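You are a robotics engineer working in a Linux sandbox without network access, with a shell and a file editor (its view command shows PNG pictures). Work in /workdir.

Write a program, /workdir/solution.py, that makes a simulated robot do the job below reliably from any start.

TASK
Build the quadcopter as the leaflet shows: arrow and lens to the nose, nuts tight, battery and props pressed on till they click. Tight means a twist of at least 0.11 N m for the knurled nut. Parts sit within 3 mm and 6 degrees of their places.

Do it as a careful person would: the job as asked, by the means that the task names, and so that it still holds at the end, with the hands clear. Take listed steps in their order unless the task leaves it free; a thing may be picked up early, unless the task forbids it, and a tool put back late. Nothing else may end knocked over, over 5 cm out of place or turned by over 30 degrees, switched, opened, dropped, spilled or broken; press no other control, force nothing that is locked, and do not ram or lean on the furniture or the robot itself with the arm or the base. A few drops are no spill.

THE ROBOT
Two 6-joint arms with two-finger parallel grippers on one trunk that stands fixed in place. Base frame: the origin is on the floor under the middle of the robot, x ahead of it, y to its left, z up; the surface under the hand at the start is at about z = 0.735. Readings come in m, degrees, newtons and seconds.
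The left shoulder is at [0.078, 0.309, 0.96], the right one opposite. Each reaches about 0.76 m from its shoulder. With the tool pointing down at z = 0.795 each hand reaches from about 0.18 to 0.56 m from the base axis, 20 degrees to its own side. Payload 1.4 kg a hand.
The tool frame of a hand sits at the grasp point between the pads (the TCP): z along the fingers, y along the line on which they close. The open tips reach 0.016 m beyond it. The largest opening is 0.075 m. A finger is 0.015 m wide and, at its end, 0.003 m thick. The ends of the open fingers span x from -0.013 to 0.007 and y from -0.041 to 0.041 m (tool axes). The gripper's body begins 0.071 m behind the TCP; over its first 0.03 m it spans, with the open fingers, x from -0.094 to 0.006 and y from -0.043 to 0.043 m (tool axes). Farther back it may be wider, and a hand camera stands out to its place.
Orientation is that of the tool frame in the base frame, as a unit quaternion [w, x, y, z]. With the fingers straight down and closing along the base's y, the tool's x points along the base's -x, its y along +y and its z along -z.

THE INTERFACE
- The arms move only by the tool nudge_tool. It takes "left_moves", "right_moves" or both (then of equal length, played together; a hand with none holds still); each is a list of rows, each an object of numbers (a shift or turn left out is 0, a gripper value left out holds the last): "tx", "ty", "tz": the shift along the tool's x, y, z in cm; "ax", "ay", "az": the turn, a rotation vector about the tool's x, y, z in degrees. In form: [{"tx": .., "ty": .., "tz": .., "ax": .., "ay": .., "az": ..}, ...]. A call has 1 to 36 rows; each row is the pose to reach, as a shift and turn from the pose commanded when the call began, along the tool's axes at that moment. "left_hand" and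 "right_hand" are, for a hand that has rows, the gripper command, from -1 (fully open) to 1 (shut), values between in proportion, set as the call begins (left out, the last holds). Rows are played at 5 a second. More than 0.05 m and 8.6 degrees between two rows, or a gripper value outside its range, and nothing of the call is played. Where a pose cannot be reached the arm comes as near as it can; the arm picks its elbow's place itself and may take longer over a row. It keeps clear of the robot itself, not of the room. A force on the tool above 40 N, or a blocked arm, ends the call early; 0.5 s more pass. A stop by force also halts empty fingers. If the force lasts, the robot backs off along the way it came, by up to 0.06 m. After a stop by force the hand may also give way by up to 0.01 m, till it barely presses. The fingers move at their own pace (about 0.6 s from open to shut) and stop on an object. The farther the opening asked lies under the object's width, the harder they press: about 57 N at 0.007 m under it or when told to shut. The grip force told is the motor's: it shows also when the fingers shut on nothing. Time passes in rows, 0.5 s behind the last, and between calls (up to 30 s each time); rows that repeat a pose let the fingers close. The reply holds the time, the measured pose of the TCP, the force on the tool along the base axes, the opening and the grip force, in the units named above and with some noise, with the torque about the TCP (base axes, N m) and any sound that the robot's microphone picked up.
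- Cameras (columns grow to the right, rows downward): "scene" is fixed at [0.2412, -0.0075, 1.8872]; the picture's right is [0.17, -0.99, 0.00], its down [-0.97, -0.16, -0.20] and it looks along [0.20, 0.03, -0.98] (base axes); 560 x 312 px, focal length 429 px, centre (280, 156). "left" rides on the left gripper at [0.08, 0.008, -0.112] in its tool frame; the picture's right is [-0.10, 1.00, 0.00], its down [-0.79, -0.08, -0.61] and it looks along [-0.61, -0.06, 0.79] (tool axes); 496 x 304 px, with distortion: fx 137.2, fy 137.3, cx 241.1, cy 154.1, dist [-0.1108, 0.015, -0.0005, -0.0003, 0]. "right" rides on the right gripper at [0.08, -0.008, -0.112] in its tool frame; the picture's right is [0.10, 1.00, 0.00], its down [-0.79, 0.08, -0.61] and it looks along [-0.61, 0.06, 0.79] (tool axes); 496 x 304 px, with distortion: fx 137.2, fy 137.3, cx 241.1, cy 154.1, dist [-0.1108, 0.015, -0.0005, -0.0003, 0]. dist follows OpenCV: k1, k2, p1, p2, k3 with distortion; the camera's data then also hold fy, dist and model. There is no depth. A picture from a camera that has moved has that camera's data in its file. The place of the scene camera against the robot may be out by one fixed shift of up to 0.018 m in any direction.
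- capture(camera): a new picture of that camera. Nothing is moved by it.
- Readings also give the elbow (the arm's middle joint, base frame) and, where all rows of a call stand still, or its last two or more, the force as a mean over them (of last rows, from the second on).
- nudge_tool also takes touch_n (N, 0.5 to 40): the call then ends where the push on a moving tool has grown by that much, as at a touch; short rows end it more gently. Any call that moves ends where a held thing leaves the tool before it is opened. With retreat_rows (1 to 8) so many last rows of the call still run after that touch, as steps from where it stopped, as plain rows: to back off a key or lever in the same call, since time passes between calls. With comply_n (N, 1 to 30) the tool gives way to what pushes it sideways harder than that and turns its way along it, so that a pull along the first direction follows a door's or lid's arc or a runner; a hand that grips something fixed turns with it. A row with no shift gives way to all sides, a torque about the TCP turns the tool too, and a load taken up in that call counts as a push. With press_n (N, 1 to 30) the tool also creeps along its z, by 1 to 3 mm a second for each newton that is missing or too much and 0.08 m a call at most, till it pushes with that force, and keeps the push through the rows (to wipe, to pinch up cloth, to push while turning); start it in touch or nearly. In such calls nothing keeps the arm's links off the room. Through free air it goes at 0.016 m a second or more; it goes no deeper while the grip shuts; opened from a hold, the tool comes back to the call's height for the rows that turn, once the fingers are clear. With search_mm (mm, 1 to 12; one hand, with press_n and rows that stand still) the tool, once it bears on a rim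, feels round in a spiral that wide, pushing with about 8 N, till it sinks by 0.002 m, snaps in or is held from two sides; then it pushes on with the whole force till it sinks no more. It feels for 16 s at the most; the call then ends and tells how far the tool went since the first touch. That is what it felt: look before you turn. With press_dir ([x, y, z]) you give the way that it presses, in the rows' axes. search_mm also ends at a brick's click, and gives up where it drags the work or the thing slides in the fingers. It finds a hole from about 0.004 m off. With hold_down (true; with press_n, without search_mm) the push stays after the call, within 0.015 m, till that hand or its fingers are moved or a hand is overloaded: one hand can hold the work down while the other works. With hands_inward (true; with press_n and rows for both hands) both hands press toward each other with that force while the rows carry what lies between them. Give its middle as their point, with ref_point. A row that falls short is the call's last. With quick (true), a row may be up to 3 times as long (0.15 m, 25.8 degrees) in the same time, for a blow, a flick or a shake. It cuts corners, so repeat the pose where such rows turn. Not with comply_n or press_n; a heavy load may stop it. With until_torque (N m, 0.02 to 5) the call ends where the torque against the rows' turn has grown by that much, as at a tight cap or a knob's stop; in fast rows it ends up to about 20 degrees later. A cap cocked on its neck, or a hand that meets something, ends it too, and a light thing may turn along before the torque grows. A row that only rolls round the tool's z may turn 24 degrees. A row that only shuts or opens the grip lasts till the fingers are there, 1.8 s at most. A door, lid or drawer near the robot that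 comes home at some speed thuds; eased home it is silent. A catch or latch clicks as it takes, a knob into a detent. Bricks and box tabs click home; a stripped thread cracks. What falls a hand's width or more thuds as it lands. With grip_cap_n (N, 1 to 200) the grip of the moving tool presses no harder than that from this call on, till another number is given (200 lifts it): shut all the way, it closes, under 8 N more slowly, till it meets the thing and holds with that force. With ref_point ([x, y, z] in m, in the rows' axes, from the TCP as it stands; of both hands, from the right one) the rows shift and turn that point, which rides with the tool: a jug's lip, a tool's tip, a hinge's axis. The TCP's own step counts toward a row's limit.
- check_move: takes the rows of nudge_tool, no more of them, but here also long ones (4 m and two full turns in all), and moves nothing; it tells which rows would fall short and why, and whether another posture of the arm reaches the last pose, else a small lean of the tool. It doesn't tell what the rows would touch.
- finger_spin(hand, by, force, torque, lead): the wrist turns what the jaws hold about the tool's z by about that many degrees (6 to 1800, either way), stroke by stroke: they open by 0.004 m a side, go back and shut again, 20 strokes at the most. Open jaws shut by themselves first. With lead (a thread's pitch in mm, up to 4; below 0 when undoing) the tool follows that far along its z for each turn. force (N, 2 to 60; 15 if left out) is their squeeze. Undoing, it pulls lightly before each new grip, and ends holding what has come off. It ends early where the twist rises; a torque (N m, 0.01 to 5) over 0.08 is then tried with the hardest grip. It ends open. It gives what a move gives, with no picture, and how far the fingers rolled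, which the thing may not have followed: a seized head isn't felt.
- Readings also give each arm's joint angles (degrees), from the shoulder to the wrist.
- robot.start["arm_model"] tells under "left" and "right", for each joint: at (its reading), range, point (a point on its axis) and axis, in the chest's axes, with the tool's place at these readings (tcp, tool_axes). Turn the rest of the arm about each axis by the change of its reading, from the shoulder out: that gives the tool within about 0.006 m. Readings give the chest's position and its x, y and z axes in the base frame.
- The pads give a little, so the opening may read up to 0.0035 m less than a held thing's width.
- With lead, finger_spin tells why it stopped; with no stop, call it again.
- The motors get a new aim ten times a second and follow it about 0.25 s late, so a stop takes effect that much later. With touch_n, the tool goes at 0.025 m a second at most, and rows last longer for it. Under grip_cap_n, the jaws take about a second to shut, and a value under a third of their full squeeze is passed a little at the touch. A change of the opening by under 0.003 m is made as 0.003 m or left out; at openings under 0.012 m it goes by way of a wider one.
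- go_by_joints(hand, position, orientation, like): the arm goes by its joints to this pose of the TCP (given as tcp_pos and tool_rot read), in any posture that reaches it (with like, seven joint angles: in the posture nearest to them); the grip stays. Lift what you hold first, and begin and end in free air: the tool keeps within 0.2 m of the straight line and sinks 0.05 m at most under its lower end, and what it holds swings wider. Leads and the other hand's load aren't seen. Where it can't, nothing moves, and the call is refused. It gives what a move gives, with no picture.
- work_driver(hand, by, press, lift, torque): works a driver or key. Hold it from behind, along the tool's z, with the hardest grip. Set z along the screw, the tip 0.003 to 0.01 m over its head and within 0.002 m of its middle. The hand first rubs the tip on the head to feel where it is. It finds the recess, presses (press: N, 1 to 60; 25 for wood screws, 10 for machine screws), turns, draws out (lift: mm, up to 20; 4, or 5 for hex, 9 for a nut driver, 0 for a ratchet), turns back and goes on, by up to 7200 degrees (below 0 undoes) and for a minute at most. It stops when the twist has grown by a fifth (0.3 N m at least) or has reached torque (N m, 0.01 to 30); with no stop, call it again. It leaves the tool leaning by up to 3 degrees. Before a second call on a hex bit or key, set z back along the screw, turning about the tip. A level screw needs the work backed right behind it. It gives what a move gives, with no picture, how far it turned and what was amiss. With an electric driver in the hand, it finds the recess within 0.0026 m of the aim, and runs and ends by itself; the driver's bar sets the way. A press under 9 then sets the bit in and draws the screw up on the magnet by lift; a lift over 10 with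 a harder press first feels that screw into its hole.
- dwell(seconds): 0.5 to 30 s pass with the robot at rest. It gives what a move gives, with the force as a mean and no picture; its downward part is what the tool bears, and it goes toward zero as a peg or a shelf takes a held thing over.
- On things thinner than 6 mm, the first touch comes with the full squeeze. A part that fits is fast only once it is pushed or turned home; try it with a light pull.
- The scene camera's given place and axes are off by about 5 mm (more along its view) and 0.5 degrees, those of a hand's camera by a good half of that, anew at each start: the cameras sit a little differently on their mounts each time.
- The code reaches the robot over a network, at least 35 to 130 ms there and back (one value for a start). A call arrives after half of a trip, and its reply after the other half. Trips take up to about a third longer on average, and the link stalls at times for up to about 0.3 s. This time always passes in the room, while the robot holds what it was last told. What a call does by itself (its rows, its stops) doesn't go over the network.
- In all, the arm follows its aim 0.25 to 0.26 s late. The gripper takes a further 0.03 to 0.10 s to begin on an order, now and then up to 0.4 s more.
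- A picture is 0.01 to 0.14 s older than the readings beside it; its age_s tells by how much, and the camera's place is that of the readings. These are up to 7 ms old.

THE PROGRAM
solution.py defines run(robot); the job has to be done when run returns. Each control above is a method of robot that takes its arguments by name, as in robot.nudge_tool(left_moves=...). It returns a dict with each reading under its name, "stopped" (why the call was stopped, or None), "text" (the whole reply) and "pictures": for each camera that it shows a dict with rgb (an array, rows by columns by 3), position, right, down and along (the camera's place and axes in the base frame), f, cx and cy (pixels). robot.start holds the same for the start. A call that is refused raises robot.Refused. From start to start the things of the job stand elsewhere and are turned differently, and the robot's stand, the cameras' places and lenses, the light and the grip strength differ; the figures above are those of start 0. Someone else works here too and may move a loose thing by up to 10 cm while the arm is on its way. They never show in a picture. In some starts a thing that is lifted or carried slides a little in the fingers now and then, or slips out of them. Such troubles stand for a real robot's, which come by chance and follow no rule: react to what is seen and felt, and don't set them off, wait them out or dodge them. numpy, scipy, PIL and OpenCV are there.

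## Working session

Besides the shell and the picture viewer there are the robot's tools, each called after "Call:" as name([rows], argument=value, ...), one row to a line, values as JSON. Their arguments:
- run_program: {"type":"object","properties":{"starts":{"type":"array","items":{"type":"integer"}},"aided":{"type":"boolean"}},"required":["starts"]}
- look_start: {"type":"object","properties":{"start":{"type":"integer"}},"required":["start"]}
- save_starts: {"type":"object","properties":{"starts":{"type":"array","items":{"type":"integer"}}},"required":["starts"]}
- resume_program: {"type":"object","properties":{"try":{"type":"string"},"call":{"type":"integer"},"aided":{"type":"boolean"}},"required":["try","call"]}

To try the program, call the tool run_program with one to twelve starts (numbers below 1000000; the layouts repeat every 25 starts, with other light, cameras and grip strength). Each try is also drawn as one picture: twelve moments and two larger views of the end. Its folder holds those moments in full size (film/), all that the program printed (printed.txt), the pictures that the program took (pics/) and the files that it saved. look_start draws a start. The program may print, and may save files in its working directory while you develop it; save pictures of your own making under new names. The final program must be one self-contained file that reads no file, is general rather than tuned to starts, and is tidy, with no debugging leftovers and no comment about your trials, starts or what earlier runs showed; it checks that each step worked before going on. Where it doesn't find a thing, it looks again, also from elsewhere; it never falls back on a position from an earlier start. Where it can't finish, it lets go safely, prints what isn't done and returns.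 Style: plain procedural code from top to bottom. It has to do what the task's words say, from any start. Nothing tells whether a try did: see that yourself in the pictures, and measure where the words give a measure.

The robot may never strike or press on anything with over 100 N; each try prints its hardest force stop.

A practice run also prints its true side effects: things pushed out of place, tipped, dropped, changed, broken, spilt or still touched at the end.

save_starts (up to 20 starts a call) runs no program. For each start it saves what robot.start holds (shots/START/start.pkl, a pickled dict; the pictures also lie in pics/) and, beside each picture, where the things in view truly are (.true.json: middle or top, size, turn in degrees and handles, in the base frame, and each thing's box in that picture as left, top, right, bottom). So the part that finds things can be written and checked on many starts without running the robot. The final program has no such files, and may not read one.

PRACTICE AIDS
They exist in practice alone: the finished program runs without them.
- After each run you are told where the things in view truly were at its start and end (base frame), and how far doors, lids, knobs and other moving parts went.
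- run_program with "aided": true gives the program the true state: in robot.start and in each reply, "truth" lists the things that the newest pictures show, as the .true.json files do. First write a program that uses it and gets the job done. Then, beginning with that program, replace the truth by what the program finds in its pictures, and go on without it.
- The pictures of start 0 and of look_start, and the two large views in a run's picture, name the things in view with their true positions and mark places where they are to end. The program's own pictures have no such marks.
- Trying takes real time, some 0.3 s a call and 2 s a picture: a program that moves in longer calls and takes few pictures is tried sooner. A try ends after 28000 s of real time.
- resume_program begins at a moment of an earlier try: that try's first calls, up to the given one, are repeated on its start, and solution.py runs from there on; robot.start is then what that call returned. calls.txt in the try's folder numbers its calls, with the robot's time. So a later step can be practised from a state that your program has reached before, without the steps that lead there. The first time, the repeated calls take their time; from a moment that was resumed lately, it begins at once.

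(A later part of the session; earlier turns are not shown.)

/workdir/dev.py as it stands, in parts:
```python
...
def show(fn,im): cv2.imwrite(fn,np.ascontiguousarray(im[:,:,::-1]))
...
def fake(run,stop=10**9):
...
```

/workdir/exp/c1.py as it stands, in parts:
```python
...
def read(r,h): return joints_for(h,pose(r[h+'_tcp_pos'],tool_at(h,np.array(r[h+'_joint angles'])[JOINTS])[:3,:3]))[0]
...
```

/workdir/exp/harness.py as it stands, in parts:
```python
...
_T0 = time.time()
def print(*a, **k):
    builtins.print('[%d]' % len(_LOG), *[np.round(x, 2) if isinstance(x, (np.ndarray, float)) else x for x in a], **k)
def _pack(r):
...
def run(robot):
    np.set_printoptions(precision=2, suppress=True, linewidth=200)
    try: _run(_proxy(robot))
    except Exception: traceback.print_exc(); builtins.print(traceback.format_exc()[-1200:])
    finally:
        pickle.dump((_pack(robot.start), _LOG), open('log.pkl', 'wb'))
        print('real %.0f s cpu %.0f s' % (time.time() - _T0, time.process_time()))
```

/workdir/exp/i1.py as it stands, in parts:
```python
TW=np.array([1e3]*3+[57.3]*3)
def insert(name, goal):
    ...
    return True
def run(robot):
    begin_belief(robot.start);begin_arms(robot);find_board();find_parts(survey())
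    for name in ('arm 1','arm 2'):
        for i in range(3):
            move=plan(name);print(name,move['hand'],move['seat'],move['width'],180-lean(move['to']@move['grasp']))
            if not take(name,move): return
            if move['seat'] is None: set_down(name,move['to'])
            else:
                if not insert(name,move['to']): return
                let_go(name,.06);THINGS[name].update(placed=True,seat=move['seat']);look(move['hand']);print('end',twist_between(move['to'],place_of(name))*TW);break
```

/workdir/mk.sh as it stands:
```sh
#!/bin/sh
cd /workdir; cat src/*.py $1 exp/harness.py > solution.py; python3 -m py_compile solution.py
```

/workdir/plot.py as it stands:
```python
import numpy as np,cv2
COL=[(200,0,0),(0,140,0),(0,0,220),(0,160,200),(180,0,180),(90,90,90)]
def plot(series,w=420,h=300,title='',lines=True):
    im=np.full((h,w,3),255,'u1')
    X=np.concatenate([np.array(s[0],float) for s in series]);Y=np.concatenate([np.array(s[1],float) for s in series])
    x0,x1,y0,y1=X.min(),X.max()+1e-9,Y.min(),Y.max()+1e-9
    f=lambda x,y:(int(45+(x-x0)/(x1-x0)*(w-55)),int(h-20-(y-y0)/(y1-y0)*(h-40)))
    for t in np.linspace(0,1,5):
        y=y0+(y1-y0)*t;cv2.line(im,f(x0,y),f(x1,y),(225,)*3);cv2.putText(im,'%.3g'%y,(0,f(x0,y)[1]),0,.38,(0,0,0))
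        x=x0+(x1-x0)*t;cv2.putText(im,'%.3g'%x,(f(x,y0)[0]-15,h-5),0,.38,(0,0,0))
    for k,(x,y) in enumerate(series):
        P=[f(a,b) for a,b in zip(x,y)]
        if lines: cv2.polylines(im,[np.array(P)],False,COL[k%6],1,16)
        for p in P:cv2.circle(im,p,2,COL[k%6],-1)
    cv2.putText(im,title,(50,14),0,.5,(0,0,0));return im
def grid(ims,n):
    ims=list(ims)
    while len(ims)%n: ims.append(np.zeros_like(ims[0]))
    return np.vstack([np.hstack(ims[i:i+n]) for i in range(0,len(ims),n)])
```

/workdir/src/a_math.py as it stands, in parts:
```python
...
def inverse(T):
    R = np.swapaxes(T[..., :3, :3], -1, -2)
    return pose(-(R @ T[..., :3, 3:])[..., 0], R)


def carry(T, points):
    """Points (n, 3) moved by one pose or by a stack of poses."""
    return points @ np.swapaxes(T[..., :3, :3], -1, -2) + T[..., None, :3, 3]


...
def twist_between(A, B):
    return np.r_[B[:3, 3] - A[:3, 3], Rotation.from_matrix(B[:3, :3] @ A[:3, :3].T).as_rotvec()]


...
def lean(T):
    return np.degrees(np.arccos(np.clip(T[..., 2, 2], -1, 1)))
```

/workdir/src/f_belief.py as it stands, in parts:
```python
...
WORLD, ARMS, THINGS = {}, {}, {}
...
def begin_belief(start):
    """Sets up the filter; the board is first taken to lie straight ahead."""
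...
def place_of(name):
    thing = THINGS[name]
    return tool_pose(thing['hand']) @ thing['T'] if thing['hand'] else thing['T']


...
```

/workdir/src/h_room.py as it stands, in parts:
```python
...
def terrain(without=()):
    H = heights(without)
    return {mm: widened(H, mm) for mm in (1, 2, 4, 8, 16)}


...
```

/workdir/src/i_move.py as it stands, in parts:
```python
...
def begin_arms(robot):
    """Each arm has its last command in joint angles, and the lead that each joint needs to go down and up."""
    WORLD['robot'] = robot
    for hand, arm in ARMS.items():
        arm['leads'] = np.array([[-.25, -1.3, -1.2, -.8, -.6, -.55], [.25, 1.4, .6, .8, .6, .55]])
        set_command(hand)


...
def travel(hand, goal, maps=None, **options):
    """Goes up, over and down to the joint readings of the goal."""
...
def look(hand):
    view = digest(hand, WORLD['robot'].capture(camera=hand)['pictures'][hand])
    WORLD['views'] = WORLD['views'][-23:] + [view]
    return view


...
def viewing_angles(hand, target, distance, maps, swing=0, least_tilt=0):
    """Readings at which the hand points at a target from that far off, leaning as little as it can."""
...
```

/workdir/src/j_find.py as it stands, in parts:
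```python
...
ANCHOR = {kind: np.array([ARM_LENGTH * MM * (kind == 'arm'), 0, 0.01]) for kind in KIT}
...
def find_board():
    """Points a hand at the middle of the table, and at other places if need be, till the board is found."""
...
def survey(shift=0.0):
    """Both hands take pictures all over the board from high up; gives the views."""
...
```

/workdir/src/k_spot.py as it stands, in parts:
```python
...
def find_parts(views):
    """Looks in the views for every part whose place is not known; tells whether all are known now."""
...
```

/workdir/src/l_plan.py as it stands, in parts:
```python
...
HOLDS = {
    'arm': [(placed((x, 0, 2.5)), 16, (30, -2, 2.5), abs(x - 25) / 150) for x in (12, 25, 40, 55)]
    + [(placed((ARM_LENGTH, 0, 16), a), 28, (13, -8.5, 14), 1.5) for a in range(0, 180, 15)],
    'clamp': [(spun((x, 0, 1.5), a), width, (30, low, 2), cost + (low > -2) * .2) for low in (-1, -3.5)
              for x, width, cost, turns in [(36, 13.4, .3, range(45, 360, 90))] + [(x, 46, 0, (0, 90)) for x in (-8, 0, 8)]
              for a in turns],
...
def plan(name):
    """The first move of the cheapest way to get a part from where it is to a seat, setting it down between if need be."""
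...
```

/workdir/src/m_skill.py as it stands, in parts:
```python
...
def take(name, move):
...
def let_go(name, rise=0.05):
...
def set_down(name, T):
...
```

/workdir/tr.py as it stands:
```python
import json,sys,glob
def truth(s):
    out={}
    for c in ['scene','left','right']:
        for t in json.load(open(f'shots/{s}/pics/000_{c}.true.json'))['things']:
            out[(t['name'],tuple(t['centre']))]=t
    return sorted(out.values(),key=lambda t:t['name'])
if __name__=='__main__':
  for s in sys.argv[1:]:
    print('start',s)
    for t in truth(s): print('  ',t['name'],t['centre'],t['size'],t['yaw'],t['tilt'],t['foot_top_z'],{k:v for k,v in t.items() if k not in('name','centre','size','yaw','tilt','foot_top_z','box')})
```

Call:
run_program(starts=[28])

```text
start 28: the program ran to its end; ended at 108 s after 48 calls; force stops 0; side effects: none; picture: runs/012_start28/film.png
truly, at the start (base frame, m): motor arm middle [0.373, 0.47, 0.762], turned -96.0 degrees; motor arm middle [0.458, 0.55, 0.762], turned -82.0 degrees; motor arm middle [0.529, 0.405, 0.762], turned 90.0 degrees; motor arm middle [0.622, 0.536, 0.761], turned 169.0 degrees; arm clamp plate middle [0.435, 0.28, 0.757], turned -90.0 degrees; motor driver board middle [0.485, 0.19, 0.753], turned 149.0 degrees; autopilot board middle [0.605, 0.289, 0.756], turned 118.0 degrees; nose camera middle [0.591, 0.459, 0.758], turned 74.0 degrees; top deck middle [0.593, -0.105, 0.766], turned 168.0 degrees; knurled nut middle [0.449, -0.368, 0.753], turned -106.0 degrees; knurled nut middle [0.439, -0.093, 0.753], turned -116.0 degrees; clip-in battery middle [0.613, -0.238, 0.761], turned 152.0 degrees; orange push-on prop middle [0.4, -0.275, 0.757], turned -90.0 degrees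; green push-on prop middle [0.497, -0.297, 0.754], turned 83.0 degrees; orange push-on prop middle [0.538, -0.275, 0.757], turned -90.0 degrees; green push-on prop middle [0.43, 0.003, 0.754], turned -41.0 degrees
truly, at the end (base frame, m): motor arm middle [0.458, 0.55, 0.762], turned -82.0 degrees; motor arm middle [0.529, 0.405, 0.762], turned 90.0 degrees; motor arm middle [0.63, 0.548, 0.75], turned 176.0 degrees; arm clamp plate middle [0.435, 0.28, 0.757], turned -90.0 degrees; motor driver board middle [0.485, 0.19, 0.753], turned 149.0 degrees; autopilot board middle [0.605, 0.289, 0.756], turned 118.0 degrees; nose camera middle [0.591, 0.459, 0.758], turned 74.0 degrees; top deck middle [0.593, -0.105, 0.766], turned 168.0 degrees; knurled nut middle [0.449, -0.368, 0.753], turned -106.0 degrees; knurled nut middle [0.446, 0.108, 0.753], turned -73.0 degrees; clip-in battery middle [0.613, -0.238, 0.761], turned 152.0 degrees; orange push-on prop middle [0.4, -0.275, 0.757], turned -90.0 degrees; green push-on prop middle [0.497, -0.297, 0.754], turned 83.0 degrees; orange push-on prop middle [0.538, -0.275, 0.757], turned -90.0 degrees; green push-on prop middle [0.43, 0.003, 0.754], turned -41.0 degrees; racing drone middle [0.508, 0.881, 0.963], turned -2.0 degrees
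[5] board [0.72 0.16 0.19 0.17 0.   0.11]
[39] arm 1 left 2 0.03 35.0
[41] hover (np.float64(121.65833044918334), np.float64(0.945273120663224))
[43] hover (np.float64(128.99046764150438), np.float64(0.8999432724920567)) [  0.13   0.31 -22.34   0.09  -0.21   0.04]
[44] down [ 0.93  0.01  1.12  0.02 -0.2  -0.05] [-1.41 -0.49  0.48]
[45] shut 26.6 50.3 [ 0.64 -0.49  0.73  0.02 -0.2  -0.05] [-0.07  0.    0.03]
[46] cut short: stopped in row 6 (left hand): the held thing left the tool; the commanded pose is now the measured one
[48] lifted (np.float64(119.001586864844), np.float64(0.23141796793133662)) [ 0.14  0.01  0.08 -0.04  0.02  0.03] 0.0 [ 0.71  0.69 -0.19]
[48] real 113 s cpu 16 s
```

View /workdir/runs/012_start28/film.png

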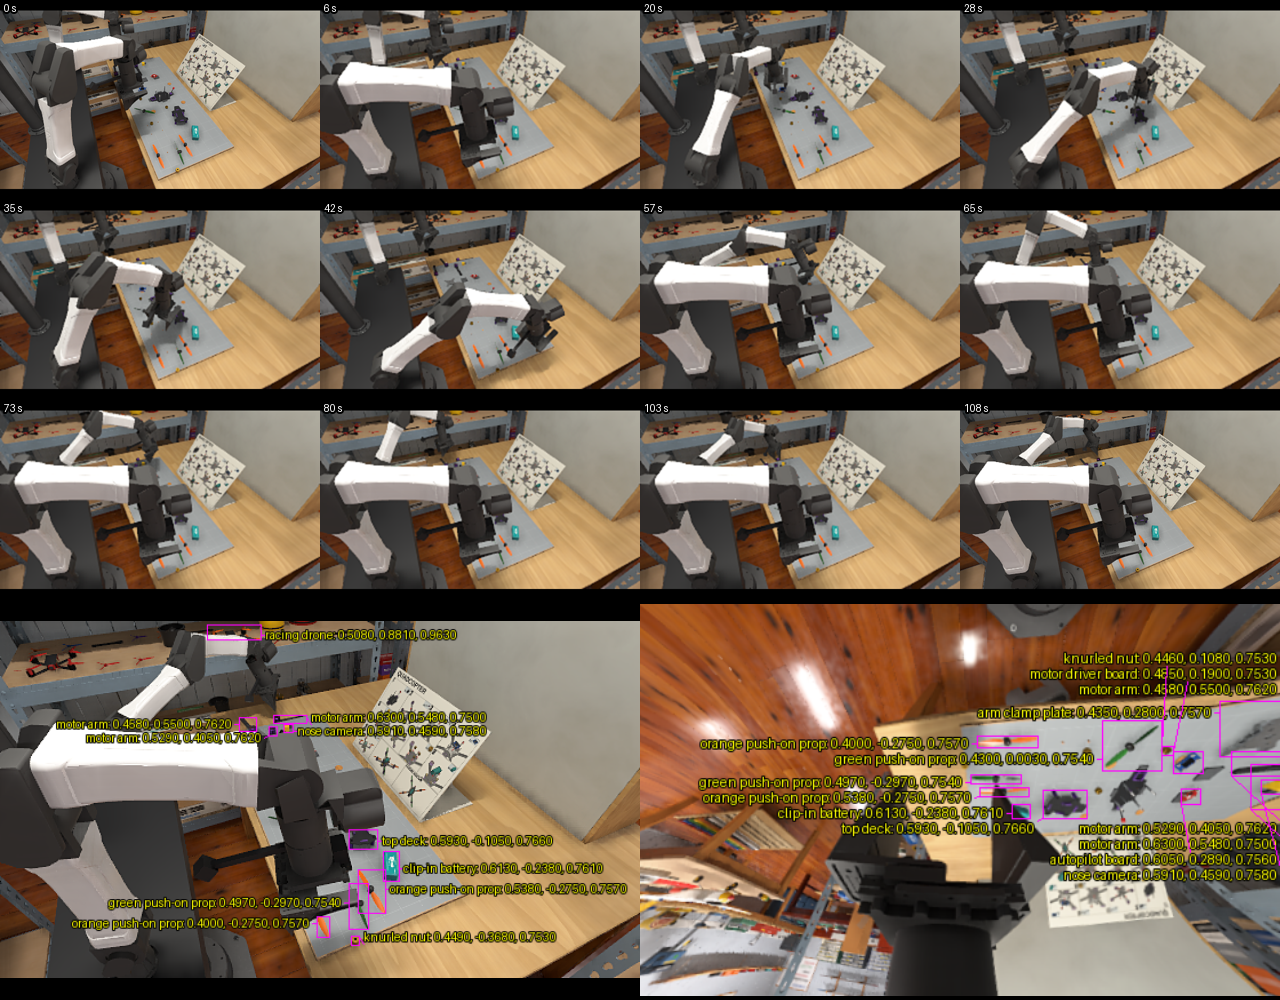

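```bash
cd /workdir && tail -8 runs/012_start28/calls.txt | cut -c1-300; ls runs/012_start28/pics | tail -6; python3 - <<'E'
exec(open("td.py").read())
r=fake('012_start28')
for n,k,x in r.log[44:47]: print(n,x.get('text'))
ims=[cv2.imdecode(x['pictures']['left']['rgb'],1) for n,k,x in r.log if n=='capture' and 'left' in x['pictures']][-3:]
show('v/a.png',cv2.resize(np.hstack([i[:,100:400] for i in ims]),None,fx=1.7,fy=1.7,interpolation=cv2.INTER_CUBIC))
E
```

```text
41 97.0 s capture
42 100.0 s nudge_tool
43 100.1 s capture
44 102.7 s nudge_tool
45 104.7 s nudge_tool
46 106.5 s nudge_tool
47 107.3 s go_by_joints
48 107.5 s capture
053_left.json
053_left.png
055_left.json
055_left.png
061_left.json
061_left.png
nudge_tool time_s: 104.7
left_tcp_pos: [0.5614, 0.5492, 0.7634]
left_tool_rot: [0.186, -0.376, 0.906, -0.056]
left_wrist_force: [0.1, 0.1, 0.2]
left_mean force: [-0.07, 0.0, 0.03]
left_ft_torque: [-0.02, 0.01, -0.02]
left_opening: 0.0266
left_grip_force: 50.3
left_joint angles: [-30.4, 70.1, 0.0, 45.2, 44.2, 80.9, 16.4]
left_elbow: [0.291, 0.4361, 1.05]
right_tcp_pos: [0.322, -0.368, 1.0008]
right_tool_rot: [0.048, 0.129, 0.99, -0.007]
right_wrist_force: [-0.7, 0.3, -0.7]
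right_mean force: [-0.52, 0.23, -0.08]
right_ft_torque: [-0.01, -0.01, 0.0]
right_opening: 0.0749
right_grip_force: 0.1
right_joint angles: [-14.5, 4.3, 0.0, 94.7, 75.4, 90.1, 0.3]
right_elbow: [0.0981, -0.3099, 1.2229]
left joints allow a turn about the tool's z of: [140.0, -100.0]
chest position: [-0.0002, 0.0001, 0.96]
chest axes: [[1.0, 0.0, 0.0], [0.0, 1.0, 0.0], [0.0, 0.0, 1.0]]
nudge_tool time_s: 106.5
left_tcp_pos: [0.5631, 0.5497, 0.8032]
left_tool_rot: [0.19, -0.375, 0.906, -0.055]
left_wrist_force: [0.3, -0.2, -0.5]
left_ft_torque: [0.04, -0.06, -0.01]
left_opening: 0.0
left_grip_force: 38.1
left_joint angles: [-30.3, 67.6, 0.0, 41.1, 50.3, 80.9, 16.4]
left_elbow: [0.2879, 0.4329, 1.061]
right_tcp_pos: [0.322, -0.368, 1.0008]
right_tool_rot: [0.048, 0.129, 0.99, -0.007]
right_wrist_force: [-0.8, 0.4, 0.6]
right_ft_torque: [-0.02, 0.04, 0.03]
right_opening: 0.0749
right_grip_force: 0.1
right_joint angles: [-14.5, 4.3, 0.0, 94.7, 75.4, 90.1, 0.3]
right_elbow: [0.0981, -0.3099, 1.2229]
left joints allow a turn about the tool's z of: [140.0, -100.0]
chest position: [-0.0002, 0.0001, 0.96]
chest axes: [[1.0, 0.0, 0.0], [0.0, 1.0, 0.0], [0.0, 0.0, 1.0]]
stopped in row 6 (left hand): the held thing left the tool; the commanded pose is now the measured one
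go_by_joints time_s: 107.3
left_tcp_pos: [0.5631, 0.5492, 0.8022]
left_tool_rot: [0.188, -0.376, 0.906, -0.056]
left_wrist_force: [0.7, 0.7, -0.2]
left_ft_torque: [-0.02, 0.01, -0.03]
left_opening: 0.0
left_grip_force: 38.5
left_joint angles: [-30.3, 67.7, 0.0, 41.1, 50.4, 80.9, 16.4]
left_elbow: [0.2879, 0.4329, 1.06]
right_tcp_pos: [0.322, -0.3678, 1.0009]
right_tool_rot: [0.048, 0.129, 0.99, -0.007]
right_wrist_force: [0.1, -0.3, -0.1]
right_ft_torque: [0.0, 0.01, 0.03]
right_opening: 0.0749
right_grip_force: 0.1
right_joint angles: [-14.5, 4.3, 0.0, 94.7, 75.4, 90.1, 0.3]
right_elbow: [0.0981, -0.3099, 1.2229]
chest position: [-0.0002, 0.0001, 0.96]
chest axes: [[1.0, 0.0, 0.0], [0.0, 1.0, 0.0], [0.0, 0.0, 1.0]]
```

View /workdir/v/a.png

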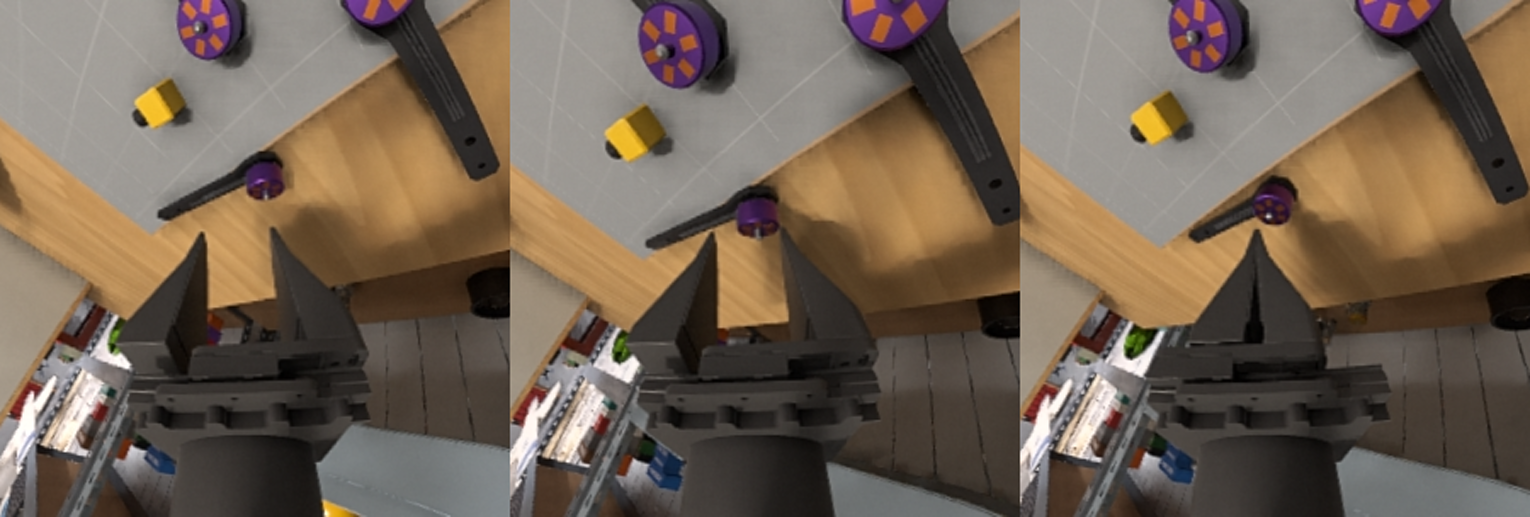

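```bash
cd /workdir && cat >> src/k_spot.py <<'E'


def look_round(point, distance=0.09):
    """Pictures of a place from two sides, by the hand that is nearer to it."""
    hand = 'left' if carry(inverse(WORLD['stand']), point[None])[0, 1] > 0 else 'right'
    views, maps = [], terrain()
    for swing in (30, -30):
        q = viewing_angles(hand, point * [1, 1, 0], distance, maps, swing, 15)
        if q is not None and travel(hand, q, maps):
            views.append(look(hand))
    return views


def find_again(name):
    """Forgets where a part is and looks for it: near its last place first, then everywhere."""
    last = carry(place_of(name), ANCHOR[THINGS[name]['kind']][None])[0]
    THINGS[name].update(known=False, hand=None, placed=False)
    return find_parts(look_round(last)) or find_parts(survey())
E
python3 - <<'E'
s=open('/workdir/exp/i1.py').read()
i=s.index('def run(')
s=s[:i]+'''def run(robot):
    begin_belief(robot.start);begin_arms(robot);find_board();find_parts(survey())
    HOLDS['arm']=[(a,b,c,d*3) for a,b,c,d in HOLDS['arm']]
    for name in ('arm 1','arm 2','arm 3'):
        for i in range(3):
            move=plan(name);print(name,move['hand'],move['seat'],move['width'],180-lean(move['to']@move['grasp']))
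            if not take(name,move): find_again(name);continue
            if move['seat'] is None: set_down(name,move['to'])
            else:
                if not insert(name,move['to']): return
                let_go(name,.06);THINGS[name].update(placed=True,seat=move['seat']);look(move['hand']);print('end',twist_between(move['to'],place_of(name))*TW);break
'''
open('/workdir/exp/i1.py','w').write(s)
s=open('/workdir/exp/harness.py').read()
s=s.replace('''def print(*a, **k):
    builtins.print('[%d]' % len(_LOG), *[np.round(x, 2) if isinstance(x, (np.ndarray, float)) else x for x in a], **k)''','''TW = np.array([1e3] * 3 + [57.3] * 3)
def _short(x):
    if isinstance(x, (np.ndarray, tuple, list)): return '(' + ' '.join(_short(v) for v in x) + ')'
    return ('%.0f' if abs(x) > 50 else '%.1f' if abs(x) > 1 else '%.2f') % x if isinstance(x, (float, np.floating)) else str(x)
def print(*a, **k):
    open('out.txt', 'a').write('[%d] ' % len(_LOG) + ' '.join(map(_short, a)) + '\\n')''')
s=s.replace("traceback.print_exc(); builtins.print(traceback.format_exc()[-1200:])","print(traceback.format_exc()); builtins.print(traceback.format_exc()[-600:])")
open('/workdir/exp/harness.py','w').write(s)
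E
./mk.sh exp/i1.py
```

```text
(no output)
```

Call:
run_program(starts=[28,11,22])

```text
start 28: the program ran to its end; ended at 313 s after 136 calls; force stops 0; side effects: none; picture: runs/013_start28/film.png
truly, at the start (base frame, m): motor arm middle [0.373, 0.47, 0.762], turned -96.0 degrees; motor arm middle [0.458, 0.55, 0.762], turned -82.0 degrees; motor arm middle [0.529, 0.405, 0.762], turned 90.0 degrees; motor arm middle [0.622, 0.536, 0.761], turned 169.0 degrees; arm clamp plate middle [0.435, 0.28, 0.757], turned -90.0 degrees; motor driver board middle [0.485, 0.19, 0.753], turned 149.0 degrees; autopilot board middle [0.605, 0.289, 0.756], turned 118.0 degrees; nose camera middle [0.591, 0.459, 0.758], turned 74.0 degrees; top deck middle [0.593, -0.105, 0.766], turned 168.0 degrees; knurled nut middle [0.449, -0.368, 0.753], turned -106.0 degrees; knurled nut middle [0.439, -0.093, 0.753], turned -116.0 degrees; clip-in battery middle [0.613, -0.238, 0.761], turned 152.0 degrees; orange push-on prop middle [0.4, -0.275, 0.757], turned -90.0 degrees; green push-on prop middle [0.497, -0.297, 0.754], turned 83.0 degrees; orange push-on prop middle [0.538, -0.275, 0.757], turned -90.0 degrees; green push-on prop middle [0.43, 0.003, 0.754], turned -41.0 degrees
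truly, at the end (base frame, m): motor arm middle [0.519, 0.135, 0.771], turned 135.0 degrees; motor arm middle [0.633, 0.023, 0.765], turned -45.0 degrees; motor arm middle [0.434, 0.068, 0.762], turned 149.0 degrees; arm clamp plate middle [0.435, 0.28, 0.757], turned -90.0 degrees; motor driver board middle [0.484, 0.191, 0.753], turned 149.0 degrees; autopilot board middle [0.605, 0.289, 0.756], turned 118.0 degrees; nose camera middle [0.591, 0.459, 0.758], turned 74.0 degrees; top deck middle [0.593, -0.105, 0.766], turned 168.0 degrees; knurled nut middle [0.449, -0.368, 0.753], turned -106.0 degrees; knurled nut middle [0.446, 0.108, 0.753], turned -73.0 degrees; knurled nut middle [0.439, -0.093, 0.753], turned -115.0 degrees; knurled nut middle [0.56, -0.017, 0.753], turned -123.0 degrees; clip-in battery middle [0.613, -0.238, 0.761], turned 152.0 degrees; orange push-on prop middle [0.4, -0.275, 0.757], turned -90.0 degrees; green push-on prop middle [0.497, -0.296, 0.754], turned 83.0 degrees; orange push-on prop middle [0.538, -0.275, 0.757], turned -90.0 degrees

start 11: the program ran to its end; ended at 429 s after 202 calls; force stops 0; side effects: none; picture: runs/013_start11/film.png
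truly, at the start (base frame, m): motor arm middle [0.305, 0.305, 0.762], turned 90.0 degrees; motor arm middle [0.367, 0.305, 0.762], turned 90.0 degrees; motor arm middle [0.457, 0.282, 0.762], turned -130.0 degrees; motor arm middle [0.548, 0.393, 0.762], turned -20.0 degrees; arm clamp plate middle [0.335, 0.18, 0.757], turned -90.0 degrees; motor driver board middle [0.349, 0.059, 0.751], turned 28.0 degrees; autopilot board middle [0.515, 0.18, 0.757], turned -90.0 degrees; nose camera middle [0.538, 0.24, 0.758], turned -6.0 degrees; top deck middle [0.542, -0.23, 0.766], turned -90.0 degrees; knurled nut middle [0.354, -0.15, 0.753], turned 104.0 degrees; knurled nut middle [0.267, 0.03, 0.753], turned -158.0 degrees; knurled nut middle [0.266, -0.105, 0.753], turned -19.0 degrees; clip-in battery middle [0.505, -0.353, 0.761], turned 31.0 degrees; orange push-on prop middle [0.3, -0.375, 0.757], turned -90.0 degrees; green push-on prop middle [0.393, -0.253, 0.754], turned -22.0 degrees; orange push-on prop middle [0.348, -0.4, 0.754], turned 88.0 degrees
truly, at the end (base frame, m): motor arm middle [0.533, 0.037, 0.765], turned 45.0 degrees; motor arm middle [0.42, 0.038, 0.766], turned 135.0 degrees; motor arm middle [0.457, 0.282, 0.762], turned -130.0 degrees; motor arm middle [0.418, -0.075, 0.765], turned -136.0 degrees; arm clamp plate middle [0.335, 0.18, 0.757], turned -90.0 degrees; motor driver board middle [0.349, 0.059, 0.751], turned 28.0 degrees; autopilot board middle [0.515, 0.18, 0.757], turned -90.0 degrees; nose camera middle [0.538, 0.24, 0.758], turned -6.0 degrees; top deck middle [0.542, -0.23, 0.766], turned -90.0 degrees; knurled nut middle [0.354, -0.15, 0.753], turned 104.0 degrees; knurled nut middle [0.267, 0.03, 0.753], turned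 -158.0 degrees; knurled nut middle [0.48, 0.1, 0.753], turned -169.0 degrees; knurled nut middle [0.266, -0.105, 0.753], turned -19.0 degrees; clip-in battery middle [0.505, -0.353, 0.761], turned 31.0 degrees; orange push-on prop middle [0.3, -0.375, 0.757], turned -90.0 degrees; green push-on prop middle [0.393, -0.253, 0.754], turned -23.0 degrees

start 22: the program ran to its end; ended at 289 s after 134 calls; force stops 0; side effects: none; picture: runs/013_start22/film.png
truly, at the start (base frame, m): motor arm middle [0.301, 0.562, 0.759], turned -115.0 degrees; motor arm middle [0.367, 0.405, 0.762], turned 90.0 degrees; motor arm middle [0.429, 0.405, 0.762], turned 90.0 degrees; motor arm middle [0.468, 0.533, 0.762], turned -28.0 degrees; arm clamp plate middle [0.335, 0.28, 0.757], turned -90.0 degrees; motor driver board middle [0.31, 0.125, 0.751], turned 101.0 degrees; autopilot board middle [0.535, 0.313, 0.754], turned 105.0 degrees; nose camera middle [0.551, 0.447, 0.758], turned -21.0 degrees; top deck middle [0.542, -0.13, 0.766], turned -90.0 degrees; knurled nut middle [0.272, -0.116, 0.753], turned -145.0 degrees; knurled nut middle [0.251, 0.126, 0.741], turned 110.0 degrees; clip-in battery middle [0.54, -0.226, 0.761], turned -180.0 degrees; orange push-on prop middle [0.291, -0.355, 0.754], turned -111.0 degrees; green push-on prop middle [0.357, -0.193, 0.754], turned 92.0 degrees; orange push-on prop middle [0.401, -0.201, 0.754], turned 84.0 degrees; green push-on prop middle [0.455, -0.02, 0.754], turned 143.0 degrees
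truly, at the end (base frame, m): motor arm middle [0.301, 0.562, 0.759], turned -115.0 degrees; motor arm middle [0.418, 0.136, 0.765], turned 135.0 degrees; motor arm middle [0.532, 0.136, 0.765], turned 44.0 degrees; motor arm middle [0.418, 0.023, 0.765], turned -135.0 degrees; arm clamp plate middle [0.335, 0.28, 0.757], turned -90.0 degrees; motor driver board middle [0.31, 0.125, 0.751], turned 101.0 degrees; autopilot board middle [0.535, 0.313, 0.754], turned 105.0 degrees; nose camera middle [0.551, 0.447, 0.758], turned -21.0 degrees; top deck middle [0.542, -0.13, 0.766], turned -90.0 degrees; knurled nut middle [0.408, -0.097, 0.753], turned -8.0 degrees; knurled nut middle [0.272, -0.116, 0.753], turned -145.0 degrees; knurled nut middle [0.251, 0.126, 0.741], turned 110.0 degrees; clip-in battery middle [0.54, -0.226, 0.761], turned -180.0 degrees; orange push-on prop middle [0.291, -0.355, 0.754], turned -111.0 degrees; green push-on prop middle [0.357, -0.193, 0.754], turned 92.0 degrees; orange push-on prop middle [0.401, -0.201, 0.754], turned 84.0 degrees
```

```bash
cd /workdir && cat runs/013_start11/out.txt
```

```text
[5] board (0.77 0.18 0.00 0.14 0.19 0.10)
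[39] arm 1 left 3 0.02 10.0
[41] hover (120 0.91)
[43] hover (128 0.75) (0.52 0.33 -24.2 0.54 0.14 0.02)
[44] down (0.43 -0.58 1.1 0.16 -0.18 -0.04) (0.89 0.19 0.71)
[45] shut 14.9 56 (0.62 -1.0 1.2 0.26 -0.16 -0.12) (-0.45 -0.31 0.18)
[47] lifted (71 0.93) (0.23 0.05 0.06 -0.30 -0.13 0.04) 14.9 (-0.39 0.00 -0.61)
[49] over (66 0.94) (550 0.88) (-2.7 -1.4 29.5 0.41 -0.32 -0.78)
[51] near (53 0.91) (557 0.87) (-2.3 2.9 1.6 0.61 0.20 0.03)
[59] tuned 7 (-0.05 0.43 -0.17) (0.35 -0.93 10.6 -0.66 -0.07 0.20)
[60] dipped (-2.9 1.7 1.1 0.44 0.93 0.22) (-0.93 -0.79 0.99)
[61]   seen (56 0.87) (560 0.83) (-3.4 3.4 1.4 0.60 0.73 0.14)
[70] tuned 7 (-1.0 -2.0 -0.28) (0.77 -0.57 3.4 -0.68 -0.07 -0.06)
[71] dipped (-0.58 0.77 0.77 -0.31 0.26 -0.05) (-2.6 2.1 -1.2)
[72]   seen (54 0.94) (556 0.85) (-0.81 1.6 0.43 -0.21 0.14 -0.18)
[81] tuned 7 (-0.29 0.31 0.05) (2.6 -4.1 12.0 -1.7 -0.11 -0.09)
[82] dipped (-0.97 -0.65 -6.3 -0.28 1.2 -0.05) (-0.67 1.2 -1.1)
[83]    down 32.5 (-1.7 -0.87 17.9 0.11 0.67 -0.05) (1.6 -1.3 -1.8)
[84]    down 24.5 (-1.5 -0.62 16.6 -0.04 0.54 -0.05) (-0.08 -0.20 -1.1)
[85]    down 16.5 (-0.56 -1.5 11.9 -0.19 0.28 -0.15) (0.38 -0.70 0.61)
[86]    down 8.5 (-0.32 -1.3 6.2 -0.26 0.21 -0.05) (0.20 -1.0 -0.89)
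[87]    down 0.50 (1.0 -1.7 3.8 -0.49 0.02 -0.05) (-1.6 1.1 -0.73)
[88]    down -2.0 (-0.02 -0.42 0.99 -0.26 0.22 0.05) (-2.7 2.3 -1.2)
[91] end (-0.89 0.78 -0.26 0.21 -0.44 -0.46)
[91] arm 2 left 2 0.02 5.0
[93] hover (152 0.81)
[95] hover (171 0.77) (2.4 -0.37 -22.3 -0.12 -0.50 0.05)
[96] down (2.0 0.04 2.1 -0.01 -0.61 -0.06) (0.28 -0.30 1.3)
[97] shut 14.9 57 (1.5 -0.33 1.8 -0.00 -0.50 -0.06) (0.10 -0.23 0.00)
[99] lifted (162 0.83) (0.20 -0.35 0.17 0.81 0.20 0.65) 14.9 (0.00 -0.10 -0.30)
[101] over (148 0.72) (543 0.83) (1.9 3.2 28.7 0.03 0.32 0.35)
[103] near (150 0.72) (523 0.83) (3.1 1.8 8.7 0.10 -0.34 0.41)
[111] tuned 7 (0.68 -0.24 -0.13) (2.3 -2.4 8.7 -1.6 0.57 0.16)
[112] dipped (0.63 -0.86 1.8 -1.2 1.3 0.17) (-1.5 0.62 0.87)
[113]   seen (149 0.68) (516 0.83) (-1.1 -2.5 2.9 -1.3 1.2 -0.07)
[119] tuned 5 (-0.21 0.10 -0.10) (0.70 -0.76 3.7 -1.2 1.0 0.12)
[120] dipped (0.26 -0.86 2.7 -1.1 1.1 0.02) (-1.4 0.02 1.6)
[121]   seen (150 0.66) (515 0.83) (-0.77 -1.0 2.9 -1.0 1.1 0.03)
[129] tuned 7 (0.12 0.23 -0.09) (1.0 -1.2 4.2 -1.3 0.99 0.10)
[130] dipped (-0.87 0.92 -3.6 -0.78 1.7 0.22) (-1.7 1.3 -0.33)
[131]    down 32.5 (-0.20 1.2 29.7 -0.27 0.32 0.43) (-1.3 0.92 0.38)
[132]    down 24.5 (1.2 0.97 24.7 -0.29 0.08 0.04) (-0.20 0.10 -0.00)
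[133]    down 16.5 (1.0 0.79 18.2 -0.40 -0.19 0.15) (-0.39 -0.40 -1.1)
[134]    down 8.5 (1.2 0.33 10.2 -0.34 -0.11 0.15) (-0.19 0.20 -0.40)
[135]    down 0.50 (0.91 0.16 4.3 -0.21 0.06 0.05) (-0.81 0.91 1.1)
[136]    down -2.0 (0.89 -0.23 3.3 -0.25 -0.17 0.06) (0.64 -1.9 2.1)
[139] end (0.81 0.52 3.0 -0.67 -0.49 -0.04)
[139] arm 3 left 0 0.02 10.0
[141] hover (131 0.97)
[143] hover (157 0.89) (5.3 -1.6 -22.1 -0.28 -0.22 0.08)
[144] down (3.4 -1.2 1.8 -0.02 -0.67 -0.21) (-1.0 -0.48 1.9)
[145] shut 15.0 56 (2.7 -1.1 1.8 0.02 -0.58 -0.21) (-0.83 0.13 0.18)
[147] lifted (146 0.91) (-0.72 -0.20 0.58 0.23 0.24 0.55) 14.9 (-1.3 -0.19 -1.4)
[149] over (137 0.94) (442 0.83) (-2.3 6.0 24.7 0.12 1.1 0.69)
[151] near (135 0.86) (439 0.86) (-3.7 6.0 1.4 1.5 0.53 0.02)
[159] tuned 7 (1.2 0.83 -0.16) (-0.25 -0.52 7.0 -0.52 0.22 0.09)
[160] dipped (-1.4 -0.11 0.35 -0.26 0.52 0.10) (-3.0 2.4 -0.36)
[161]   seen (133 0.85) (426 0.84) (-1.7 0.31 1.8 -0.36 0.55 0.10)
[170] tuned 7 (-1.3 0.73 -0.09) (-0.51 0.48 1.2 -0.45 0.24 0.11)
[171] dipped (1.2 -0.59 0.40 -0.63 0.01 0.20) (-1.3 2.1 0.57)
[172]   seen (131 0.82) (430 0.84) (0.10 0.79 0.31 -0.57 0.26 0.17)
[181] tuned 7 (0.70 -1.9 -0.14) (0.66 0.77 0.30 -0.49 0.03 0.18)
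[182] dipped (1.2 0.62 -0.11 -0.42 0.11 0.18) (1.1 -0.91 1.4)
[183]   seen (131 0.83) (424 0.87) (-0.04 2.6 -1.1 -0.39 0.31 0.16)
[192] tuned 7 (-4.3 0.39 -0.14) (0.08 -2.6 -1.5 -1.9 0.63 0.15)
[193] dipped (-0.01 -2.1 -7.1 -1.7 0.86 0.26) (-1.9 1.0 -0.23)
[194]    down 32.5 (0.44 -3.4 32.7 -1.0 0.25 0.17) (1.8 -0.42 -0.47)
[195]    down 24.5 (-0.25 -0.81 23.2 -0.74 0.14 0.28) (-2.2 0.63 -0.34)
[196]    down 16.5 (0.42 -2.0 17.5 -0.86 -0.01 0.18) (-2.1 2.5 -0.44)
[197]    down 8.5 (0.22 -1.6 9.0 -0.60 0.16 0.08) (0.99 -0.31 0.42)
[198]    down 0.50 (0.73 -0.17 2.8 0.26 -0.68 -0.10) (-2.0 1.6 0.36)
[199]    down -2.0 (1.7 -1.3 -0.50 -0.11 -0.50 -0.00) (-2.8 1.5 -0.45)
[202] end (1.5 -0.12 -0.18 1.1 -0.46 -0.03)
[202] real 905 s cpu 23 s
```

```bash
cd /workdir; grep -v "down" runs/013_start22/out.txt; grep -v "down" runs/013_start28/out.txt
```

```text
[5] board (0.82 0.18 0.13 0.00 0.00 0.16)
[38] arm 1 left 3 0.02 5.0
[40] hover (118 0.79)
[42] hover (132 0.63) (-0.14 -0.10 -24.4 -0.23 -0.06 0.08)
[44] shut 15.1 51 (-1.0 -0.18 -0.12 -0.15 0.02 0.20) (0.69 0.57 0.84)
[46] lifted (73 0.84) (-0.37 0.23 0.15 -0.47 -0.41 0.27) 15.1 (-0.27 -0.71 -0.80)
[48] over (65 0.89) (521 0.86) (-5.0 -3.6 27.2 -0.01 -0.04 -0.60)
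[50] near (57 0.92) (572 0.81) (-2.0 -1.3 5.1 0.09 -0.10 -0.10)
[58] tuned 7 (1.1 0.12 -0.13) (1.5 -0.42 5.6 0.09 -0.98 0.25)
[59] dipped (-0.18 1.0 -1.9 0.66 -0.29 0.15) (0.21 -0.29 -0.50)
[60]   seen (53 0.93) (587 0.84) (-0.52 0.03 -2.0 0.60 -0.51 0.28)
[64] tuned 3 (0.16 0.17 -0.16) (-0.03 -0.17 0.45 0.33 -0.53 0.21)
[65] dipped (-1.4 0.73 -4.7 0.72 -0.07 0.11) (-0.21 0.49 -0.70)
[74] end (0.46 0.34 1.3 -0.20 -0.67 -0.21)
[74] arm 2 left 0 0.02 15.0
[77] hover (108 0.87)
[79] hover (126 0.87) (2.9 1.3 -21.2 0.14 -0.10 0.29)
[81] shut 15.3 51 (1.5 1.2 0.13 0.12 0.02 -0.03) (-0.38 -0.34 0.36)
[83] lifted (67 0.96) (-0.20 0.55 0.28 -0.47 0.35 1.0) 15.1 (-1.4 0.16 -0.52)
[85] over (64 0.94) (670 0.87) (-2.8 -2.5 26.5 -0.43 0.05 0.14)
[87] near (56 0.92) (698 0.84) (-2.6 0.69 2.3 0.24 0.23 0.04)
[95] tuned 7 (-0.45 -0.10 -0.07) (1.1 -0.47 2.0 0.07 -0.44 -0.02)
[96] dipped (-1.1 -0.05 -5.1 0.39 0.40 -0.01) (-0.89 -0.32 -0.61)
[105] end (0.10 -0.66 0.53 -0.21 0.92 -0.46)
[105] arm 3 left 2 0.02 0.00
[107] hover (131 0.88)
[109] hover (157 0.84) (0.12 0.90 -21.4 -0.02 -0.18 -0.09)
[111] shut 15.1 51 (1.4 -0.55 0.62 -0.01 -0.19 0.24) (-0.72 -0.41 0.28)
[113] lifted (143 0.92) (0.88 -0.37 -0.23 0.45 -0.04 0.84) 15.1 (-0.57 -0.71 -1.3)
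[115] over (131 0.77) (597 0.84) (-0.59 -1.6 30.9 -0.31 0.14 0.31)
[117] near (140 0.69) (590 0.81) (1.3 -1.4 5.4 0.20 -0.44 -0.06)
[124] tuned 7 (-0.09 0.04 0.01) (1.6 -0.90 5.3 0.07 -0.36 -0.01)
[125] dipped (-1.3 0.99 -3.3 0.57 0.63 -0.01) (0.01 -0.40 -0.40)
[134] end (-0.68 -0.20 1.7 1.8 -0.50 0.29)
[134] real 463 s cpu 23 s
[5] board (0.72 0.16 0.19 0.17 0.00 0.11)
[39] arm 1 left None 0.03 35.0
[41] hover (122 0.95)
[43] hover (128 0.91) (1.4 -0.37 -21.4 0.11 -0.17 0.33)
[45] shut 28.3 50 (-0.84 -4.4 -2.7 -0.19 0.26 -0.52) (0.04 0.10 1.1)
[47] lifted (130 0.20) (-0.15 0.18 0.14 -0.19 -0.02 -0.10) 28.1 (-1.6 -2.1 0.28)
[52] arm 1 left 2 0.02 15.0
[54] hover (156 0.33)
[56] hover (187 0.41) (0.89 0.48 -21.3 0.00 -0.03 0.02)
[58] shut 0.00 37.6 (-1.2 0.74 -4.2 0.03 0.46 -0.07) (-0.58 0.27 1.0)
[60] lifted (176 0.32) (-0.15 -0.01 -0.04 0.03 -0.00 0.02) 0.00 (-0.31 -0.20 0.90)
[64] arm 1 right 3 0.02 30.0
[67] hover (162 0.36)
[69] hover (168 0.40) (0.93 -1.1 -23.2 0.04 -0.07 -0.06)
[71] shut 0.00 38.6 (-0.37 -1.3 0.09 -0.07 0.06 0.04) (-0.36 -0.17 0.18)
[73] lifted (164 0.18) (-0.21 -0.01 -0.10 0.01 -0.02 0.01) 0.00 (-0.12 -0.60 0.70)
[78] arm 2 left 2 0.02 15.0
[80] hover (156 0.88)
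[82] hover (183 0.88) (0.61 -2.2 -22.3 0.13 0.32 -0.26)
[84] shut 15.1 49.7 (2.7 0.21 3.8 0.25 -0.30 -0.07) (-0.99 -0.23 -0.02)
[86] lifted (170 0.81) (-0.04 0.21 0.07 -0.29 0.15 -0.47) 15.1 (0.11 0.20 -0.80)
[88] over (153 0.72) (510 0.86) (-0.77 -0.73 30.1 0.29 -0.38 -0.30)
[90] near (158 0.71) (504 0.83) (1.6 -2.3 12.1 -0.18 -0.74 -0.06)
[96] tuned 6 (0.05 -0.11 -0.07) (3.5 -1.3 12.7 0.38 -1.3 0.08)
[97] dipped (-0.96 -0.11 -3.0 0.90 0.31 -0.04) (-0.69 0.81 -0.21)
[106] end (1.9 -1.1 8.5 2.2 -2.1 0.75)
[106] arm 3 left 1 0.02 40.0
[108] hover (105 0.88)
[110] hover (90 0.84) (-4.2 0.02 -25.5 -0.21 0.66 -0.25)
[112] shut 14.9 50 (0.05 0.12 -0.33 -0.17 0.13 0.28) (-1.3 0.05 -0.10)
[114] lifted (54 0.91) (-0.27 -0.12 -0.18 0.44 0.05 -0.36) 14.9 (1.0 -0.91 -0.69)
[116] over (59 0.76) (645 0.84) (-3.6 4.2 25.1 0.67 2.3 0.47)
[118] near (60 0.73) (759 0.80) (-1.7 3.7 2.3 0.22 0.65 0.13)
[126] tuned 7 (-0.08 -0.36 0.16) (1.3 -0.08 4.5 -1.3 0.40 -0.13)
[127] dipped (-0.18 1.1 -3.4 -1.0 1.0 -0.02) (-1.3 0.51 -0.92)
[136] end (1.4 -0.50 1.3 1.1 -0.13 -0.43)
[136] real 457 s cpu 24 s
```

```bash
cd /workdir && cat >> dev.py <<'E'
def pics(run,calls,crop=(0,304,100,400),k=1.5,fn='v/a.png',per=4):
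    log=fake(run).log;ims=[]
    for c in calls:
        p=list(log[c-1][2]['pictures'].values())[0]
        im=cv2.resize(cv2.imdecode(p['rgb'],1)[crop[0]:crop[1],crop[2]:crop[3]],None,fx=k,fy=k,interpolation=cv2.INTER_CUBIC)
        cv2.putText(im,str(c),(4,16),0,.5,(255,255,0),1);ims.append(im)
    while len(ims)%min(per,len(ims)): ims.append(ims[0]*0)
    show(fn,np.vstack([np.hstack(ims[i:i+per]) for i in range(0,len(ims),per)]))
E
python3 - <<'E'
exec(open("dev.py").read())
pics('013_start28',[43,47,52,56,90,106,118,136],crop=(20,220,130,350),k=1.7)
E
```

```text
(no output)
```

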